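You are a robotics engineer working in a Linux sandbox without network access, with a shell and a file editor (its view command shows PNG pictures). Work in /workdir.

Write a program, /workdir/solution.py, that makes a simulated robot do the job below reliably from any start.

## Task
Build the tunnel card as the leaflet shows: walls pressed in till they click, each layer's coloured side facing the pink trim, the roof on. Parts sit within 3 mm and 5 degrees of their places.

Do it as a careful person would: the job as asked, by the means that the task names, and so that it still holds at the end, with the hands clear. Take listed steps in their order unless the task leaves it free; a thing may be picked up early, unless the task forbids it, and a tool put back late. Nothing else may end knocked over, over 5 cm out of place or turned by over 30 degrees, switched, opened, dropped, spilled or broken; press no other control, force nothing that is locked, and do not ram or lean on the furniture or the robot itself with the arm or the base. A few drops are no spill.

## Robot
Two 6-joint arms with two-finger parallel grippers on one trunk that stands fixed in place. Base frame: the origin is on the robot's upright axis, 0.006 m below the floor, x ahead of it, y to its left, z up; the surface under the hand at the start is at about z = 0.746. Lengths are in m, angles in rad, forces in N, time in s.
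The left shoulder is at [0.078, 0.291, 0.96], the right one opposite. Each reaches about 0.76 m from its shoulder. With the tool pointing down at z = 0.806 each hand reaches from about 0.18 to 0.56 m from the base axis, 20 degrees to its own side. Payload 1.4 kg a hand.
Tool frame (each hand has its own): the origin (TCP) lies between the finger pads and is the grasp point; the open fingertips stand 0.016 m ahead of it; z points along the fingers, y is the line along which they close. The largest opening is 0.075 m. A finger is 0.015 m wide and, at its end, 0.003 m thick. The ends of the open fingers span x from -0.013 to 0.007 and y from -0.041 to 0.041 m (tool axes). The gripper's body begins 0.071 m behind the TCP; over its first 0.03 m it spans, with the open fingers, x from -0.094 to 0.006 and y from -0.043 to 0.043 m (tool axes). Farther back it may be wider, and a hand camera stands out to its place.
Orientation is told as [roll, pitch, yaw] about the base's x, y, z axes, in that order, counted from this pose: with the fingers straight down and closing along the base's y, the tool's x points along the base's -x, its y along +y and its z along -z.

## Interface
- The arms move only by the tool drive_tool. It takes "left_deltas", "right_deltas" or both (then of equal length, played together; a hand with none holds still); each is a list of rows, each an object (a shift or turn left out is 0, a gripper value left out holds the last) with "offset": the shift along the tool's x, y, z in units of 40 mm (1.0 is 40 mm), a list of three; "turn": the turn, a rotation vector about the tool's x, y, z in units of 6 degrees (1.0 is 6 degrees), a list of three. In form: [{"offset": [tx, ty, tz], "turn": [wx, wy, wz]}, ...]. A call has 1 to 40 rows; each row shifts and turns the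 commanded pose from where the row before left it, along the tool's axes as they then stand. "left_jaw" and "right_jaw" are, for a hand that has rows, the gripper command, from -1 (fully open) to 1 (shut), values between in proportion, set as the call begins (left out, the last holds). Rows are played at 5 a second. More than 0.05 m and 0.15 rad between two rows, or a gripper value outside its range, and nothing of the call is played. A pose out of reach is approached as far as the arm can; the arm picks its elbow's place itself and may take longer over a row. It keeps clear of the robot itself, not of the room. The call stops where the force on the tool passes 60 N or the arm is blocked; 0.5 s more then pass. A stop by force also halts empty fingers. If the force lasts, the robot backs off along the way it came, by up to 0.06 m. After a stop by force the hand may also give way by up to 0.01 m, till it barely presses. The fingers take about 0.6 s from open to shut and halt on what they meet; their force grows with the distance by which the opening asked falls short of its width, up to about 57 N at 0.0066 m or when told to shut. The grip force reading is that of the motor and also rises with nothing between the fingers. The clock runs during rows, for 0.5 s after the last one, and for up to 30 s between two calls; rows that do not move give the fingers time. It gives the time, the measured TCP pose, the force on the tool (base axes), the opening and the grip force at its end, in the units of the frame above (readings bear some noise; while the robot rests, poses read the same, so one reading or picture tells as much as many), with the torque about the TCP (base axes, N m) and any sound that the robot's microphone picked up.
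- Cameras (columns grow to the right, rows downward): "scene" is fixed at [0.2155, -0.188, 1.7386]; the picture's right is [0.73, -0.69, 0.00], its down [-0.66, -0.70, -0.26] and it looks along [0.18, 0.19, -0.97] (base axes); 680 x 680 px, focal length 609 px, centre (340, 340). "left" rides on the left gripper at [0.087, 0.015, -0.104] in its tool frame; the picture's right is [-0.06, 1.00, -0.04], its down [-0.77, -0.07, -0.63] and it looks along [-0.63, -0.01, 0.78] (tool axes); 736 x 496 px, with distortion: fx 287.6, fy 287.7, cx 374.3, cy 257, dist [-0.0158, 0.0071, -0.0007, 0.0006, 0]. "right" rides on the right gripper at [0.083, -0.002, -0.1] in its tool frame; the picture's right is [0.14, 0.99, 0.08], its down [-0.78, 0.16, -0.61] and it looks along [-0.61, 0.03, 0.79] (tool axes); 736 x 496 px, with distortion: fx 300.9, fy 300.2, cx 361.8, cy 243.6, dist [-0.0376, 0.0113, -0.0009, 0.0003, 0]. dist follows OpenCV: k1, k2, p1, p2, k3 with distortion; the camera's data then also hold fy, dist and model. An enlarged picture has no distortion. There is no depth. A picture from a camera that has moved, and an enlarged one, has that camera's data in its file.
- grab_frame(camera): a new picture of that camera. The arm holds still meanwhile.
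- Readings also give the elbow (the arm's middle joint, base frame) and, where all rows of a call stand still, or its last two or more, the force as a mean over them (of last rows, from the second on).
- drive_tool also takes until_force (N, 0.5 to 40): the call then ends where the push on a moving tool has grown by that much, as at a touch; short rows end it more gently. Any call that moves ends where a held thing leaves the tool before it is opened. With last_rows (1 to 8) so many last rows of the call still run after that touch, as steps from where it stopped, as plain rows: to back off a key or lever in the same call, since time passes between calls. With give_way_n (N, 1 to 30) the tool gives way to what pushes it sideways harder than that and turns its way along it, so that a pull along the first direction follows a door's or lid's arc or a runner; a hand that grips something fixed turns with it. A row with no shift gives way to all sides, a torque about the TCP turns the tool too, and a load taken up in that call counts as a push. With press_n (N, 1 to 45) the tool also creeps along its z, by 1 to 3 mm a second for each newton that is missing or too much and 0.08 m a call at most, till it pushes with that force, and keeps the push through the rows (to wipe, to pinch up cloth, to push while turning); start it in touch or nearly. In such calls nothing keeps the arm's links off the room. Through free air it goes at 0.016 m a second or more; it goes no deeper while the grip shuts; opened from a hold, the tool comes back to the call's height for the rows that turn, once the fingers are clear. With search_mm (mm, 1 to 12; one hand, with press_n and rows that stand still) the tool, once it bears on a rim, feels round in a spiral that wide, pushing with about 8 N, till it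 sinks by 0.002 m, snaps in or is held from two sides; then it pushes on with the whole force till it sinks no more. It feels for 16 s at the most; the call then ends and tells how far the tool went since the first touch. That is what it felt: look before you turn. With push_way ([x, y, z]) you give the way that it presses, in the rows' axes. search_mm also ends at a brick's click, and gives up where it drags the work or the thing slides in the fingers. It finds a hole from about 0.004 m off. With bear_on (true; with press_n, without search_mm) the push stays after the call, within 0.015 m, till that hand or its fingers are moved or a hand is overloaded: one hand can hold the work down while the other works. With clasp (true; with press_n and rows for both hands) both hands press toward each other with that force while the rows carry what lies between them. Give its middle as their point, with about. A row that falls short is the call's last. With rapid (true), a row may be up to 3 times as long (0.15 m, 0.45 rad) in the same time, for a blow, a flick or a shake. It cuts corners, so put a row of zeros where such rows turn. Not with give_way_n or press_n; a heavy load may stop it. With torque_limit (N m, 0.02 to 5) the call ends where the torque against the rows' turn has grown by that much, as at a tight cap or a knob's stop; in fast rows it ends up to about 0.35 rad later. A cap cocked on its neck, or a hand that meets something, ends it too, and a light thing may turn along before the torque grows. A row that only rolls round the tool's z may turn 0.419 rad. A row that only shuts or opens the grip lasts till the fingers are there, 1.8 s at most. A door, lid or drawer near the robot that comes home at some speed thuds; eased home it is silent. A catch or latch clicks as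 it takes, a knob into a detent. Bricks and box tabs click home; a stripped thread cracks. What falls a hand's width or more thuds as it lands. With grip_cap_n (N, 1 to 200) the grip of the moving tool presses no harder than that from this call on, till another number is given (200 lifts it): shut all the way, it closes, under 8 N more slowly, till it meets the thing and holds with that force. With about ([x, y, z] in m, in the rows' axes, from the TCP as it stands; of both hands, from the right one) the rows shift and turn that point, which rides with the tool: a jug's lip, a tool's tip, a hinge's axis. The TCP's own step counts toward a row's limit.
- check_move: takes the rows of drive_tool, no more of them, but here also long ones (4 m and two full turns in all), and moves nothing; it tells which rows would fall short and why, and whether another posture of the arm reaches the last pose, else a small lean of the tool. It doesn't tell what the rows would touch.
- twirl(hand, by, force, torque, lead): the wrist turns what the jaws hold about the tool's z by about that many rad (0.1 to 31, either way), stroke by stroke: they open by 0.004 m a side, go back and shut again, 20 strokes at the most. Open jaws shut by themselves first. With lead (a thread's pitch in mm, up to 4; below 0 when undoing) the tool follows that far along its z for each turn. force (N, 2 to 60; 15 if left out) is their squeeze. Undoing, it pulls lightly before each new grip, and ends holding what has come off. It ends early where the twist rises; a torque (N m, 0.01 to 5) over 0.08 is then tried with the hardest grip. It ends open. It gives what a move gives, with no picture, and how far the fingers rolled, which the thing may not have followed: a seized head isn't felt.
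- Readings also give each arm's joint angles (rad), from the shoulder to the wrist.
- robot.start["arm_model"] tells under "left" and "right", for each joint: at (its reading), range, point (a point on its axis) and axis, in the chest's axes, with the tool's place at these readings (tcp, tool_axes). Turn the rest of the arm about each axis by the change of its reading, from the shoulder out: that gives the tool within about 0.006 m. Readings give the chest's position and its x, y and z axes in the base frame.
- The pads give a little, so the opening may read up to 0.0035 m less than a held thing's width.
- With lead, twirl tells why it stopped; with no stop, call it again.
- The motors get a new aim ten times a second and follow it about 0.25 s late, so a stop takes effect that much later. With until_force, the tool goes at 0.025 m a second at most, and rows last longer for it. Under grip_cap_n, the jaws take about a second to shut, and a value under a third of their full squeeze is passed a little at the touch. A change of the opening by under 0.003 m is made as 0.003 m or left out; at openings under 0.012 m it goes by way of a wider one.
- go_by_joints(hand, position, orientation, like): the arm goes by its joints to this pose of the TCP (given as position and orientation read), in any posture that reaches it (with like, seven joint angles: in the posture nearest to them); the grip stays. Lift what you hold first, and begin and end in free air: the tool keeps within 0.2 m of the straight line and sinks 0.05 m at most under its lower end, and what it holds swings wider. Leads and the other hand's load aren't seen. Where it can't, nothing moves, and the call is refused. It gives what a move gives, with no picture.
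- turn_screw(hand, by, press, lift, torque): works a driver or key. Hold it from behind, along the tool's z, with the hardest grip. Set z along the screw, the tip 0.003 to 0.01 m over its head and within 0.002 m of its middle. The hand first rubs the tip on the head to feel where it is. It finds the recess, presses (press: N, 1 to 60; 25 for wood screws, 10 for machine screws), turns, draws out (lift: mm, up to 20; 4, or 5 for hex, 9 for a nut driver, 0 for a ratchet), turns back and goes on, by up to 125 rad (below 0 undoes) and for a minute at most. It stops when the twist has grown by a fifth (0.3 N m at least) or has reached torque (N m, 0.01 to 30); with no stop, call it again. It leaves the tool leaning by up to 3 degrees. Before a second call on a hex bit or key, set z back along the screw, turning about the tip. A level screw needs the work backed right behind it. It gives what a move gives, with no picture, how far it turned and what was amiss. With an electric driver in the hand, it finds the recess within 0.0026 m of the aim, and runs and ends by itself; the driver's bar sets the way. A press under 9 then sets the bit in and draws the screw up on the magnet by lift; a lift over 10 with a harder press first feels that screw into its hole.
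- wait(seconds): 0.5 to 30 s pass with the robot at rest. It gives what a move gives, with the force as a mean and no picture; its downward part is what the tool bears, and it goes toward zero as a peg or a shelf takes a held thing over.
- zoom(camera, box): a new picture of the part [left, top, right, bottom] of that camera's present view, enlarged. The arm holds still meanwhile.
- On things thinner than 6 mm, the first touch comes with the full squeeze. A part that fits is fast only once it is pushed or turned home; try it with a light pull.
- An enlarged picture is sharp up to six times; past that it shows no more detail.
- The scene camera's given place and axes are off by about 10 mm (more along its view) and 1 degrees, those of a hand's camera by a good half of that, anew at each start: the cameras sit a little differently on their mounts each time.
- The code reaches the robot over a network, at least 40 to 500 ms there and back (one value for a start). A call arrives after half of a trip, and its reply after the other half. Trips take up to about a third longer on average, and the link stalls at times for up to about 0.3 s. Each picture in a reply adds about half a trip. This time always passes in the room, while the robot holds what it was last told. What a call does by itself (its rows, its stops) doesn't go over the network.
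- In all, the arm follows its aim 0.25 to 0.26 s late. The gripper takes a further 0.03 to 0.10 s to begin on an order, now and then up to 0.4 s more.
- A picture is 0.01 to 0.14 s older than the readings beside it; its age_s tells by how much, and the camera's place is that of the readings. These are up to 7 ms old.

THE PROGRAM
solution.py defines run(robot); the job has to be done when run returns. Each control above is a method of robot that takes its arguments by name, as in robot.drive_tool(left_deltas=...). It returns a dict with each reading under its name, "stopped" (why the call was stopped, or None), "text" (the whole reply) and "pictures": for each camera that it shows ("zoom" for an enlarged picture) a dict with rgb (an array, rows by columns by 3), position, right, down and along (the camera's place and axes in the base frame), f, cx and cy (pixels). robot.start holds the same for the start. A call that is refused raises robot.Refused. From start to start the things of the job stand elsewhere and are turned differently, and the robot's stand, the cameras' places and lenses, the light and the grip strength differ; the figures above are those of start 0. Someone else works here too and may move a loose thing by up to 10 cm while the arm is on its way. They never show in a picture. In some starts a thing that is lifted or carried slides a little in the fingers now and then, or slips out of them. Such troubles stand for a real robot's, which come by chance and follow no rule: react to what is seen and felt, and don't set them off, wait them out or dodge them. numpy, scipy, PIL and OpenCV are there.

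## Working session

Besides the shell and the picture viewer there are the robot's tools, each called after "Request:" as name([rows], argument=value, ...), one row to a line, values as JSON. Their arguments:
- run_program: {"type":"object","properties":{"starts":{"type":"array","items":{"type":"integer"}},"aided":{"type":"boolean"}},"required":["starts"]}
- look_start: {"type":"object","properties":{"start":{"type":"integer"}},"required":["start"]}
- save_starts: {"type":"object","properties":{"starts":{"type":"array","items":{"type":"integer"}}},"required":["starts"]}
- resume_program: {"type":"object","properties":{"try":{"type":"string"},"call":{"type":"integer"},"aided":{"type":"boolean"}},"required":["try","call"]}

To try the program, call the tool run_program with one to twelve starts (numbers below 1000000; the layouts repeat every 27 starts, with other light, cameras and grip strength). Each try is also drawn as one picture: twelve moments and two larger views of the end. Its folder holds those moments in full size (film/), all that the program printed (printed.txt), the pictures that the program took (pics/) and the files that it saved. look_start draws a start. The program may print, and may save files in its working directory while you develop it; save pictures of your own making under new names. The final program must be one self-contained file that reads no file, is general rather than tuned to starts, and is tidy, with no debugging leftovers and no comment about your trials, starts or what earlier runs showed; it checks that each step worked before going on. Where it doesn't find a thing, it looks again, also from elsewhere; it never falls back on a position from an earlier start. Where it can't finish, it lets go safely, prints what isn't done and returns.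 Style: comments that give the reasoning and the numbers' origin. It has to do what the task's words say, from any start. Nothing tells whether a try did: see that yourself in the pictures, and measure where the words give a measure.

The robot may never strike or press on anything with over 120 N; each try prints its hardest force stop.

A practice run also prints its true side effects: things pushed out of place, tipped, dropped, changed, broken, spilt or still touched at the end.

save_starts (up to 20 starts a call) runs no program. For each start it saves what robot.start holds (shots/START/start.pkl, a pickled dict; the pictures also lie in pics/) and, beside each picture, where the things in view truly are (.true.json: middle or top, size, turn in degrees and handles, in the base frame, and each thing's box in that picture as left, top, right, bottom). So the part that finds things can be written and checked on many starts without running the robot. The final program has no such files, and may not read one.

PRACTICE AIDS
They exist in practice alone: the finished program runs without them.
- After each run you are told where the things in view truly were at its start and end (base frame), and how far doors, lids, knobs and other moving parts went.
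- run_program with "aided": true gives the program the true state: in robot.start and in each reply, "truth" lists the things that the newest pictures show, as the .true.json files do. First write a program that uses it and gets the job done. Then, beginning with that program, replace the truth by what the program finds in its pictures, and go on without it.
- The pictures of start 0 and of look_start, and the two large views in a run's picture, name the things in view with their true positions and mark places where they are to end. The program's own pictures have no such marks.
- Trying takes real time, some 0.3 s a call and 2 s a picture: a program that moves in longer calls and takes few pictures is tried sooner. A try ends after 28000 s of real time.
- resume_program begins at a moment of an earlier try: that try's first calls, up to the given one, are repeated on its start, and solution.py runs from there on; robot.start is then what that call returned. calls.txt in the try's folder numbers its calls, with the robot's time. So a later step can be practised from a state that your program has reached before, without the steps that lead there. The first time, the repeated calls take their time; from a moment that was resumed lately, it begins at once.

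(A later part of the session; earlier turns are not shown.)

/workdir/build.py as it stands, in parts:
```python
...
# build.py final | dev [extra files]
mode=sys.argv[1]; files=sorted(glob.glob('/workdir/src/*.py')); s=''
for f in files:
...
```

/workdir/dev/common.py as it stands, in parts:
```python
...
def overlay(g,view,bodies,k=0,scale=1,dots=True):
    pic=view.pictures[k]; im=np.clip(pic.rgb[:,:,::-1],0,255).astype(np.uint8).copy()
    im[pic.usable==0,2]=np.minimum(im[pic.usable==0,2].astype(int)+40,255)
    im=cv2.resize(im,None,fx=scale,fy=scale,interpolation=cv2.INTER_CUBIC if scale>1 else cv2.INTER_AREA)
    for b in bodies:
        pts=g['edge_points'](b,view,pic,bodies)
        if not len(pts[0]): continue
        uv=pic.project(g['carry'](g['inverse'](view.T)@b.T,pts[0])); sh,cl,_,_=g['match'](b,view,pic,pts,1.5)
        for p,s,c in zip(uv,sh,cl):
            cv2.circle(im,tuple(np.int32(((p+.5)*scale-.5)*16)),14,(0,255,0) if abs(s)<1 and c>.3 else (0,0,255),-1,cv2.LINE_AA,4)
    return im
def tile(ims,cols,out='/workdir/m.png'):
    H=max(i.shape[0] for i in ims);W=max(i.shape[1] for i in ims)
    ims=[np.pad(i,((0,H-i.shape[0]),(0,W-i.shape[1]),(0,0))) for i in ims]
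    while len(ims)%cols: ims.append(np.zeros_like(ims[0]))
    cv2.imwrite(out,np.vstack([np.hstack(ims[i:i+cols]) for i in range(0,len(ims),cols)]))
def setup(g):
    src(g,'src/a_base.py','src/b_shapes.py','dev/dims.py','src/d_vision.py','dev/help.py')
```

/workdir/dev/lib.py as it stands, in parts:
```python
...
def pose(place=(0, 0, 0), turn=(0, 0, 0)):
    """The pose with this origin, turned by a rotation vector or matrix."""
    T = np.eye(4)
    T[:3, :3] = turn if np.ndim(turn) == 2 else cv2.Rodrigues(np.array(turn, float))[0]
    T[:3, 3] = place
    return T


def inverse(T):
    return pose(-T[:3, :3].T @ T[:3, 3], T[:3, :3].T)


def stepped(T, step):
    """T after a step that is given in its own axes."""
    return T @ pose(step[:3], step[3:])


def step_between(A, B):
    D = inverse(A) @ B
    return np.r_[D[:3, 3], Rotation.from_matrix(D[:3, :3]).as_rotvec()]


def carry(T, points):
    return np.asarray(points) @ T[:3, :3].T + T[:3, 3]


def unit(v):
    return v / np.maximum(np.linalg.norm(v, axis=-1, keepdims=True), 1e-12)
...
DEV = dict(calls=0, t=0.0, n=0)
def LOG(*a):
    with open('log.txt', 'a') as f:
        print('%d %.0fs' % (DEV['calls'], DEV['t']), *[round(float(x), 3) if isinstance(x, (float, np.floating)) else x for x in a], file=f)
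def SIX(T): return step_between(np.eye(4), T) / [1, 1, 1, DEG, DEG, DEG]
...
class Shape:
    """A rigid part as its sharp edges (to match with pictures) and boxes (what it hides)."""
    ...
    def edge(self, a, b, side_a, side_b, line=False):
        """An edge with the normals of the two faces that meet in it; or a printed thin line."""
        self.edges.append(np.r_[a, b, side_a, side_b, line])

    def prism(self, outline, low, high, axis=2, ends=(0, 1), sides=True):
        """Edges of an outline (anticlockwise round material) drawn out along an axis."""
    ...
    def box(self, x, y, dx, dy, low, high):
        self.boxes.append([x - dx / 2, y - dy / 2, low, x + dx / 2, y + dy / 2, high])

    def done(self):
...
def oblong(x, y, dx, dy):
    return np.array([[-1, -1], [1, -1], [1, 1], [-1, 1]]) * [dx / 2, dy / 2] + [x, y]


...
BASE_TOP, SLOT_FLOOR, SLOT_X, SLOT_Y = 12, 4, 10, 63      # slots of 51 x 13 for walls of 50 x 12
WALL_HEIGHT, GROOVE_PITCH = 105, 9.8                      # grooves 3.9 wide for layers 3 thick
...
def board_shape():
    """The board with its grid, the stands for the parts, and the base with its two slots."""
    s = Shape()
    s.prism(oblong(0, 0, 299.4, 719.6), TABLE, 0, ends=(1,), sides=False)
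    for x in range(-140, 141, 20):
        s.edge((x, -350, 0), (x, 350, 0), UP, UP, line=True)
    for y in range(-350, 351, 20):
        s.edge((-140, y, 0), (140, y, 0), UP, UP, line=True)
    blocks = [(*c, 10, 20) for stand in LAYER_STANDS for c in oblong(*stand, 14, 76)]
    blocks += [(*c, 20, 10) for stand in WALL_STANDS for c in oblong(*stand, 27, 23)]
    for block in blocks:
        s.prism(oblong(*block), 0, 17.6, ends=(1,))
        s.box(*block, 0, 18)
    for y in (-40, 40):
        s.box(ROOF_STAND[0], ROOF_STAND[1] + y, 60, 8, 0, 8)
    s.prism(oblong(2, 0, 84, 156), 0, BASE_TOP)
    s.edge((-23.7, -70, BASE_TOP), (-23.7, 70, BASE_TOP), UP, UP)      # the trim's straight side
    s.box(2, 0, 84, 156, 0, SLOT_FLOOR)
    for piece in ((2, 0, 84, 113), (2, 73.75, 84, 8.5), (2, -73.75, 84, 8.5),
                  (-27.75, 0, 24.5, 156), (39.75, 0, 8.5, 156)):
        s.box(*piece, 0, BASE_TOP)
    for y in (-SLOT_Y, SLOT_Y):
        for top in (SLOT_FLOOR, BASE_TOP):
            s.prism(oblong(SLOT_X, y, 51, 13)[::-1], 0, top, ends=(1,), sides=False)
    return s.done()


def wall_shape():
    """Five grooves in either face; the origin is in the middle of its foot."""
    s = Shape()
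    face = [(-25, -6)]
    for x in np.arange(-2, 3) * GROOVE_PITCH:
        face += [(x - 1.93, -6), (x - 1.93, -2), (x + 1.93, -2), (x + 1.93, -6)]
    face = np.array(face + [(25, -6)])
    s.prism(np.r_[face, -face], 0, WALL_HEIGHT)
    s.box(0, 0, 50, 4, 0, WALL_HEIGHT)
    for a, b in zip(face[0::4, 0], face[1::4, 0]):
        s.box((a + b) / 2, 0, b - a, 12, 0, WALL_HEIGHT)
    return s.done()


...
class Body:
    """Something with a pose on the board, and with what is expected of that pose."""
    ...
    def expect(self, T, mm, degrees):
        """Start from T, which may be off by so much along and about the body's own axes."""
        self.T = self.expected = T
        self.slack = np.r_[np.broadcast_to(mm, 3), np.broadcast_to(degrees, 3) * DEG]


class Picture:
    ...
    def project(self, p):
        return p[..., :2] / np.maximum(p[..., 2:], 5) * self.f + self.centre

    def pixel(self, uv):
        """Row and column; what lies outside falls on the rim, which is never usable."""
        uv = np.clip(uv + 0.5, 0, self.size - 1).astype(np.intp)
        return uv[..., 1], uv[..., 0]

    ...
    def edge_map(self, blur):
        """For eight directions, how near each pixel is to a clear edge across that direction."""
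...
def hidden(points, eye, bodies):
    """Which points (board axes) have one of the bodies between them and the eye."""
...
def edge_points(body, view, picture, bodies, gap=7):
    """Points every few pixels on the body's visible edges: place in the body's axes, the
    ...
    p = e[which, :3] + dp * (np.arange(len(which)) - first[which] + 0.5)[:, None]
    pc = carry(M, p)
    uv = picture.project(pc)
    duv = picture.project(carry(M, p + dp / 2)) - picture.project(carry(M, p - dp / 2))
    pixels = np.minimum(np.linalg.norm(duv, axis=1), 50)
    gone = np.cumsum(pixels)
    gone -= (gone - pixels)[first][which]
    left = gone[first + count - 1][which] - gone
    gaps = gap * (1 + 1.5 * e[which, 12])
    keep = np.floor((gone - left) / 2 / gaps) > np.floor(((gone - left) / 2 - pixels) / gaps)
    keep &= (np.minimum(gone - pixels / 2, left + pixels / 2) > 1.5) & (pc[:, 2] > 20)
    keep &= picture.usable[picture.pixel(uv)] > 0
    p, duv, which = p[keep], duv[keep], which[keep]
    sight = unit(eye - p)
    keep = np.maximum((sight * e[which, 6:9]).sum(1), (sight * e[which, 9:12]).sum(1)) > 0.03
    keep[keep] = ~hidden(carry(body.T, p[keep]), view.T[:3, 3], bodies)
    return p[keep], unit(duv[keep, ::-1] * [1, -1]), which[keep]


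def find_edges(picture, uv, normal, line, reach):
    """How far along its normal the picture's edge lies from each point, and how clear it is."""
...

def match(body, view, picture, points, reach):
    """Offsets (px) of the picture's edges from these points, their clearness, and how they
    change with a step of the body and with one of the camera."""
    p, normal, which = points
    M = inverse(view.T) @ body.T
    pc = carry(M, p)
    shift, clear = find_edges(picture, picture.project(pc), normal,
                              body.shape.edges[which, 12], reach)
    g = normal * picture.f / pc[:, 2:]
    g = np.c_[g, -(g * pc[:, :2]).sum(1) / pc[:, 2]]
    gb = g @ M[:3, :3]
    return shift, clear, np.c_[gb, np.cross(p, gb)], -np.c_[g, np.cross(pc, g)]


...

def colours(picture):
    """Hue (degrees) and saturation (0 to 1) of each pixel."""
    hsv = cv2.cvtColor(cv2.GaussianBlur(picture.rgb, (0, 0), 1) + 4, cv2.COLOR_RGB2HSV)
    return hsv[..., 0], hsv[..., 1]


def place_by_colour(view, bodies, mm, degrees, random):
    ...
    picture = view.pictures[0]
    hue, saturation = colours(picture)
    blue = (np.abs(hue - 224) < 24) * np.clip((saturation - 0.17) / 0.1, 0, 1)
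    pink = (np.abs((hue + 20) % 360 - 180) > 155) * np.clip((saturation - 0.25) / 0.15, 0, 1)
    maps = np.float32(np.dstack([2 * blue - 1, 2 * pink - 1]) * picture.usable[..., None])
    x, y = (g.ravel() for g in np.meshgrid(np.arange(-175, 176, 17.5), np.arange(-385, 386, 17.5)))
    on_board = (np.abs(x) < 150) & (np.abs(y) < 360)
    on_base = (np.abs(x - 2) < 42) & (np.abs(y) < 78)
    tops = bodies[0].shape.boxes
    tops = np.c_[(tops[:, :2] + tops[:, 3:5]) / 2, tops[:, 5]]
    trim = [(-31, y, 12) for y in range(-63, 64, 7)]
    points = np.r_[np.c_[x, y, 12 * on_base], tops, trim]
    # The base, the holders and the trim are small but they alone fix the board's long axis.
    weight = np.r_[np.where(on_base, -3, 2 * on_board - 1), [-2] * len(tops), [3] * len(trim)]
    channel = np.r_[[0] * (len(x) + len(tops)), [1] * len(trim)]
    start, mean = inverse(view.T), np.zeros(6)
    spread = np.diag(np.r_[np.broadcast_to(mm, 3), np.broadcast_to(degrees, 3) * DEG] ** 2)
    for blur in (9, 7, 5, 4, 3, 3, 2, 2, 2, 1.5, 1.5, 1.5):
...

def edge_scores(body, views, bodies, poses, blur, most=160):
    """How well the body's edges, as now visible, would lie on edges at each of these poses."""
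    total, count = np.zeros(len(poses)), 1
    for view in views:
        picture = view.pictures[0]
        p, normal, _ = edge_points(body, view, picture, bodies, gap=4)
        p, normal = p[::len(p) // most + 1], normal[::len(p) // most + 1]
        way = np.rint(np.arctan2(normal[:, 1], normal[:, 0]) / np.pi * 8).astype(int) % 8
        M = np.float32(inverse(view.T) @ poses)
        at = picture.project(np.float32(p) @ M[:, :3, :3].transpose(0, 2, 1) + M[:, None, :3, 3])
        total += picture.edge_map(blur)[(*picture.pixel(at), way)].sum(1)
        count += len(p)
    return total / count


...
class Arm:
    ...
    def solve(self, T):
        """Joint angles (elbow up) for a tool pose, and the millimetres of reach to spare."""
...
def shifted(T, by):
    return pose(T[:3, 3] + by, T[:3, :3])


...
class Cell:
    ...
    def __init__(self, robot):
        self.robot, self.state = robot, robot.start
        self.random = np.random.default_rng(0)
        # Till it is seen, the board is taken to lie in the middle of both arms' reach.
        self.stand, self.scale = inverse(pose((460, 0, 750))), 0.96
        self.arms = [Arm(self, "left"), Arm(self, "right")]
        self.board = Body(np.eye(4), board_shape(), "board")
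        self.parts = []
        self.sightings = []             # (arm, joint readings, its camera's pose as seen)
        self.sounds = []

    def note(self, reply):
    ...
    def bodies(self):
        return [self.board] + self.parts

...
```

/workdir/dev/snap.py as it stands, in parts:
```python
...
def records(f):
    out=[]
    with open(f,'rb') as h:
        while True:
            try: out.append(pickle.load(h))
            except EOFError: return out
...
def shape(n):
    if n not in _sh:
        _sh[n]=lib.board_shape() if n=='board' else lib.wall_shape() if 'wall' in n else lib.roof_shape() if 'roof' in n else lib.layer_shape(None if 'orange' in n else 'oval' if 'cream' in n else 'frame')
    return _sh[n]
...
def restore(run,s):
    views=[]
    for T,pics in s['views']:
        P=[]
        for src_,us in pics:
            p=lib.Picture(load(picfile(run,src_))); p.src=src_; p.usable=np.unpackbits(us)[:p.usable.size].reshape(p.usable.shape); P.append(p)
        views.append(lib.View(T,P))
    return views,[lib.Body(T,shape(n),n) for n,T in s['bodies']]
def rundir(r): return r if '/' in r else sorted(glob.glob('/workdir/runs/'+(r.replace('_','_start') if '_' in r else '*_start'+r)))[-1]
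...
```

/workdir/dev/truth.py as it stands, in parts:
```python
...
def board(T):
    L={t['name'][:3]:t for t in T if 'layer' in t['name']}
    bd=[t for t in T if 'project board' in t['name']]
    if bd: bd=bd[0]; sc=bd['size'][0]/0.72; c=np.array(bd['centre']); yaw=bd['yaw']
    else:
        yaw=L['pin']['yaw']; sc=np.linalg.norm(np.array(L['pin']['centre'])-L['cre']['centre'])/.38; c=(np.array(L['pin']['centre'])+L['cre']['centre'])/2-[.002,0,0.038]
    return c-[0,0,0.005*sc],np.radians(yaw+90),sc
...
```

View /workdir/m.png

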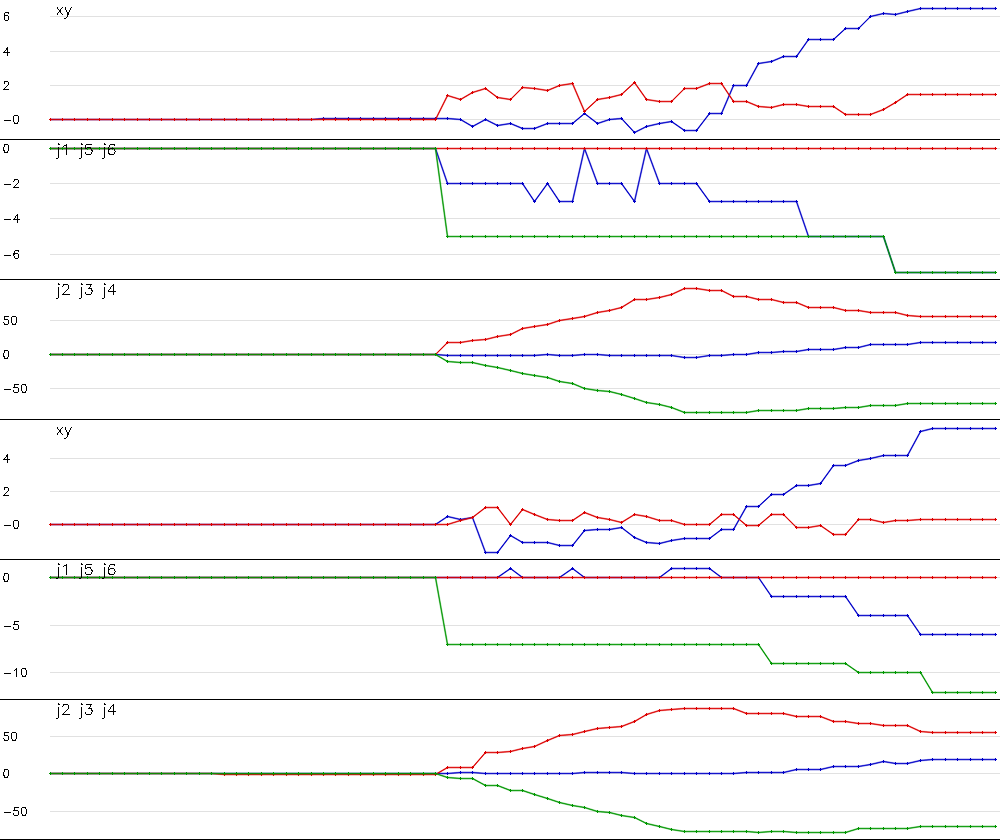

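```bash
cd /workdir && python3 - <<'EOF'
def sub(p,old,new,cnt=1):
    p='/workdir/src/'+p; s=open(p).read(); assert old in s,(p,old); open(p,'w').write(s.replace(old,new,cnt))
sub('b_shapes.py','''        """An edge with the normals of the two faces that meet in it; or a printed thin line."""
        self.edges.append(np.r_[a, b, side_a, side_b, line])''','''        """An edge with the normals of the two faces that meet in it; or a printed thin line.
        The last column is, for one of many parallel edges, how far along x the next one lies."""
        self.edges.append(np.r_[a, b, side_a, side_b, line, 0])''')
sub('c_kit.py','''    """The board with its grid, the stands for the parts, and the base with its two slots."""''','''    """The board with its grid and the stands for the parts."""''')
sub('c_kit.py','''    s.prism(oblong(2, 0, 84, 156), 0, BASE_TOP)''','''    return s.done()


def base_shape():
    """A plate with two slots; as it is laid out, its axes are those of the board."""
    s = Shape()
    s.prism(oblong(2, 0, 84, 156), 0, BASE_TOP)''')
sub('c_kit.py','''    s.box(0, 0, 50, 4, 0, WALL_HEIGHT)''','''    for edge in s.edges:
        edge[13] = 3.9 * (edge[2] != edge[5] and abs(edge[0]) < 24)
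    s.box(0, 0, 50, 4, 0, WALL_HEIGHT)''')
sub('d_vision.py','''    gaps = gap * (1 + 1.5 * e[which, 12])''','''    gaps = gap * (1 + 1.5 * e[which, 12:].any(1))''')
sub('d_vision.py','''    p, duv, which = p[keep], duv[keep], which[keep]
''','''    p, uv, normal, which = p[keep], uv[keep], unit(duv[keep, ::-1] * [1, -1]), which[keep]
''')
sub('d_vision.py','''    keep[keep] = ~hidden(carry(body.T, p[keep]), view.T[:3, 3], bodies)
    return p[keep], unit(duv[keep, ::-1] * [1, -1]), which[keep]''','''    apart = picture.project(carry(M, p + e[which, 13:] * [1, 0, 0])) - uv
    keep &= (e[which, 13] == 0) | (np.abs((apart * normal).sum(1)) > 2)
    keep[keep] = ~hidden(carry(body.T, p[keep]), view.T[:3, 3], bodies)
    return p[keep], normal[keep], which[keep]''')
s=open('/workdir/src/d_vision.py').read()
a=s.index('def match('); b=s.index('def colours(')
s=s[:a]+'''def slopes(body, view, picture, points):
    """Where these points lie in the picture, and how far (px) a step of the body or of the
    camera moves them across their edges."""
    p, normal, _ = points
    M = inverse(view.T) @ body.T
    pc = carry(M, p)
    g = normal * picture.f / pc[:, 2:]
    g = np.c_[g, -(g * pc[:, :2]).sum(1) / pc[:, 2]]
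    gb = g @ M[:3, :3]
    return picture.project(pc), np.c_[gb, np.cross(p, gb)], -np.c_[g, np.cross(pc, g)]


def importance(by_body, slack):
    """Weights for edge points, larger for the few that alone fix some direction of the pose."""
    J = by_body * slack
    leverage = (J @ np.linalg.inv(J.T @ J + 100 * np.eye(6)) * J).sum(1)
    return 0.5 + 0.5 * leverage * len(J) / (leverage.sum() + 1e-9)


def fit(views, bodies, matched, free, reaches=(6, 4, 2.5, 1.5)):
    """Adjust the poses of the free bodies and views till the edges of the matched bodies lie
    on those in the pictures. Gives, for each matched body, the share of its edges found."""
    slot = {b: slice(6 * i, 6 * i + 6) for i, b in enumerate(free)}
    hold = np.concatenate([b.slack for b in free]) ** -2.0
    for reach in reaches:
        groups = [(b, v, pic, edge_points(b, v, pic, bodies))
                  for b in matched for v in views for pic in v.pictures]
        groups = [group for group in groups if len(group[3][0])]
        if not groups:
            return dict.fromkeys(matched, 0.0)
        for _ in range(2):
            columns = []
            for body, view, picture, points in groups:
                uv, by_body, by_view = slopes(body, view, picture, points)
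                line = body.shape.edges[points[2], 12]
                rows = np.zeros((len(uv), len(hold)))
                for thing, change in ((body, by_body), (view, by_view)):
                    if thing in slot:
                        rows[:, slot[thing]] = change
                columns.append((rows, by_body, np.where(line, -1, matched.index(body)),
                                *find_edges(picture, uv, points[1], line, reach)))
            J, by_body, owner, shift, clear = map(np.concatenate, zip(*columns))
            back = np.concatenate([step_between(b.T, b.expected) for b in free])
            step = np.zeros(len(hold))
            # Far-off matches lose their say. Neighbouring points err alike, so each one is
            # counted as good to a pixel only.
            for width in np.array([1, 0.7, 0.5, 0.4, 0.4]) * reach:
                weight = clear / (1 + ((shift - J @ step) / width) ** 2) ** 2
                step = np.linalg.solve(J.T @ (J * weight[:, None]) + np.diag(hold),
                                       J.T @ (weight * shift) + hold * back)
            for body in free:
                body.T = stepped(body.T, step[slot[body]])
    found, shares = (np.abs(shift - J @ step) < 1) & (clear > 0.3), {}
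    for i, body in enumerate(matched):
        weight = importance(by_body[owner == i], body.slack)
        shares[body] = weight @ found[owner == i] / (weight.sum() + 5)
    return shares


'''+s[b:]
a=s.index('def edge_scores(')
s=s[:a]+'''def edge_scores(body, views, bodies, poses, blur, most=140):
    """How well the body's edges, as now visible, would lie on edges at each of these poses."""
    total, count = np.zeros(len(poses)), 20
    for view in views:
        picture = view.pictures[0]
        points = edge_points(body, view, picture, bodies, gap=4)
        weight = np.cumsum(importance(slopes(body, view, picture, points)[1], body.slack))
        chosen = np.searchsorted(weight, np.arange(0, len(weight) - 0.5, max(len(weight) / most, 1)))
        p, normal = points[0][chosen], points[1][chosen]
        way = np.rint(np.arctan2(normal[:, 1], normal[:, 0]) / np.pi * 8).astype(int) % 8
        M = np.float32(inverse(view.T) @ poses)
        at = picture.project(np.float32(p) @ M[:, :3, :3].transpose(0, 2, 1) + M[:, None, :3, 3])
        total += picture.edge_map(blur)[(*picture.pixel(at), way)].sum(1)
        count += len(p)
    return total / count


def search(body, views, bodies, random, blurs=(8, 6, 4, 3, 2, 2)):
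    """Move the body to where its edges fit best within its slack: for errors too large for fit."""
    mean, spread = np.zeros(6), np.diag(body.slack ** 2)
    body.T = body.expected
    for blur in blurs:
        steps = random.multivariate_normal(mean, spread, 1500)
        poses = np.tile(np.eye(4), (len(steps), 1, 1))
        poses[:, :3, :3] = Rotation.from_rotvec(steps[:, 3:]).as_matrix()
        poses[:, :3, 3] = steps[:, :3]
        score = edge_scores(body, views, bodies, body.expected @ poses, blur)
        best = steps[np.argsort(score - 0.002 * ((steps / body.slack) ** 2).sum(1))[-40:]]
        mean, spread = best.mean(0), 1.7 * np.cov(best.T)
        body.T = stepped(body.expected, best[-1])


def locate(body, views, bodies, random, enough=0.85):
    """Fit a body where it is expected; if that leaves edges unexplained, search round it too."""
    results = [(fit(views, bodies, [body], [body], (4, 2.5, 1.5))[body], body.T)]
    for blurs in ((3, 2, 2), (6, 4, 3, 2, 2)):
        if max(found for found, _ in results) < enough:
            search(body, views, bodies, random, blurs)
            results.append((fit(views, bodies, [body], [body], (4, 2.5, 1.5))[body], body.T))
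    found, body.T = max(results, key=lambda result: result[0])
    LOG('  locate', body.name, np.array([r[0] for r in results]), SIX(body.T), SIX(inverse(body.expected) @ body.T))  # DEV
    return found
'''
s=s.replace('''    tops = bodies[0].shape.boxes
''','''    tops = np.r_[bodies[0].shape.boxes, bodies[1].shape.boxes]
''')
open('/workdir/src/d_vision.py','w').write(s)
sub('f_cell.py','''        self.parts = []
''','''        self.base = Body(np.eye(4), base_shape(), "base")
        self.parts = []
''')
sub('f_cell.py',"return [self.board] + self.parts","return [self.board, self.base] + self.parts")
sub('f_cell.py',"        self.sounds = []\n","")
s=open('/workdir/dev/common.py').read()
s=s.replace("sh,cl,_,_=g['match'](b,view,pic,pts,1.5)","sh,cl=g['find_edges'](pic,uv,pts[1],b.shape.edges[pts[2],12],1.5)")
open('/workdir/dev/common.py','w').write(s)
s=open('/workdir/dev/snap.py').read()
s=s.replace("lib.wall_shape() if","lib.base_shape() if n=='base' else lib.wall_shape() if")
open('/workdir/dev/snap.py','w').write(s)
EOF
cat > dev/ed.py <<'EOF'
def sub(p,old,new,cnt=1):
    p='/workdir/src/'+p; s=open(p).read(); assert old in s,(p,old); open(p,'w').write(s.replace(old,new,cnt))
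def cut(p,a,b,new):
    p='/workdir/src/'+p; s=open(p).read(); i=s.index(a); j=s.index(b,i+1) if b else len(s); open(p,'w').write(s[:i]+new+s[j:])
EOF
cat > /tmp/a.py <<'EOF'
import sys; sys.path.insert(0,'/workdir/dev')
from snap import *
from lib import *
rng=np.random.default_rng(0)
for r in ('011_1','011_0'):
    run=rundir(r); S=records(run+'/snaps.pkl')
    for i in (3,5,6):
        views,bodies=restore(run,S[i]); base=Body(np.eye(4),shape('base'),'base'); bodies.insert(1,base)
        w=[b for b in bodies if b.name=='wallL'][0]
        for v in views: v.expect(v.T,2,.5); print(fit([v],bodies,[bodies[0]],[v],(9,6,4,2.5,1.5)).values(),end=' ')
        base.expect(np.eye(4),(3,3,.1),(.1,.1,1.5)); print('base',locate(base,views,bodies,rng),SIX(base.T))
        T0=w.T
        for dz in (0,6,10):
            t=time.time(); w.expect(shifted(T0,(0,0,dz)),(3,1,6),(1,3,1.5)); f=locate(w,views,bodies,rng); print(r,i,dz,round(f,2),SIX(w.T),round(time.time()-t,1))
EOF
cd /tmp && OMP_NUM_THREADS=1 python3 /tmp/a.py
```

```text
dict_values([np.float64(0.8006238118984798)]) dict_values([np.float64(0.8105517095018553)]) base 0.8996013624590561 [-0.27 -0.03 -0.1  -0.05 -0.08 -0.06]
011_1 3 0 0.89 [12.43 42.18 11.64  1.68 -1.01  3.53] 0.4
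011_1 3 6 0.89 [12.43 42.19 11.64  1.68 -1.01  3.53] 0.2
011_1 3 10 0.89 [12.43 42.19 11.64  1.68 -1.01  3.53] 0.2
dict_values([np.float64(0.779973984762474)]) dict_values([np.float64(0.817346960742334)]) base 0.956191540640453 [-0.87  0.11 -0.14 -0.04 -0.06  0.14]
011_1 5 0 0.84 [ 8.54 63.51  9.42  0.51  0.71  0.02] 0.8
011_1 5 6 0.84 [ 8.55 63.52  9.42  0.51  0.71  0.02] 0.4
011_1 5 10 0.84 [ 8.55 63.52  9.42  0.51  0.71  0.02] 0.3
dict_values([np.float64(0.8090355412704237)]) dict_values([np.float64(0.8054116452477927)]) base 0.9333836923203632 [-0.9   0.38 -0.12 -0.04 -0.06  0.11]
011_1 6 0 0.86 [10.1  63.88 14.44  0.73 -0.65  0.29] 0.1
011_1 6 6 0.83 [10.13 63.92 13.79  0.75 -0.68  0.3 ] 0.8
011_1 6 10 0.83 [10.13 63.92 13.79  0.75 -0.68  0.3 ] 0.3
dict_values([np.float64(0.8041764622071839)]) dict_values([np.float64(0.7751328067961127)]) base 0.8518515138020316 [-0.22 -0.04 -0.11  0.01 -0.05 -0.01]
011_0 3 0 0.84 [10.47 39.91 14.16  0.7  -0.86  2.84] 0.8
011_0 3 6 0.83 [10.47 39.91 14.16  0.7  -0.86  2.84] 0.4
011_0 3 10 0.83 [10.47 39.91 14.16  0.7  -0.86  2.84] 0.4
dict_values([np.float64(0.7172382228497707)]) dict_values([np.float64(0.7681213257564863)]) base 0.8916028055479138 [ 1.92 -0.58 -0.19 -0.   -0.04 -0.54]
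011_0 5 0 0.55 [10.4  63.18 12.26  1.85 -1.14  0.61] 0.7
011_0 5 6 0.47 [11.64 63.13 10.99  2.04 -0.69  0.68] 0.3
011_0 5 10 0.8 [ 9.61 63.28 12.24  1.94 -0.51  0.64] 0.3
dict_values([np.float64(0.7227411855333838)]) dict_values([np.float64(0.7455030820834452)]) base 0.9378294807830778 [ 1.92 -0.54 -0.18  0.   -0.04 -0.56]
011_0 6 0 0.42 [ 6.   62.73 11.42  1.58  1.86  2.92] 0.7
011_0 6 6 0.63 [ 6.91 62.85 12.66 -0.5   0.6   2.04] 0.3
011_0 6 10 0.64 [ 6.7  62.41 12.61 -0.76  0.72  2.13] 0.3
```

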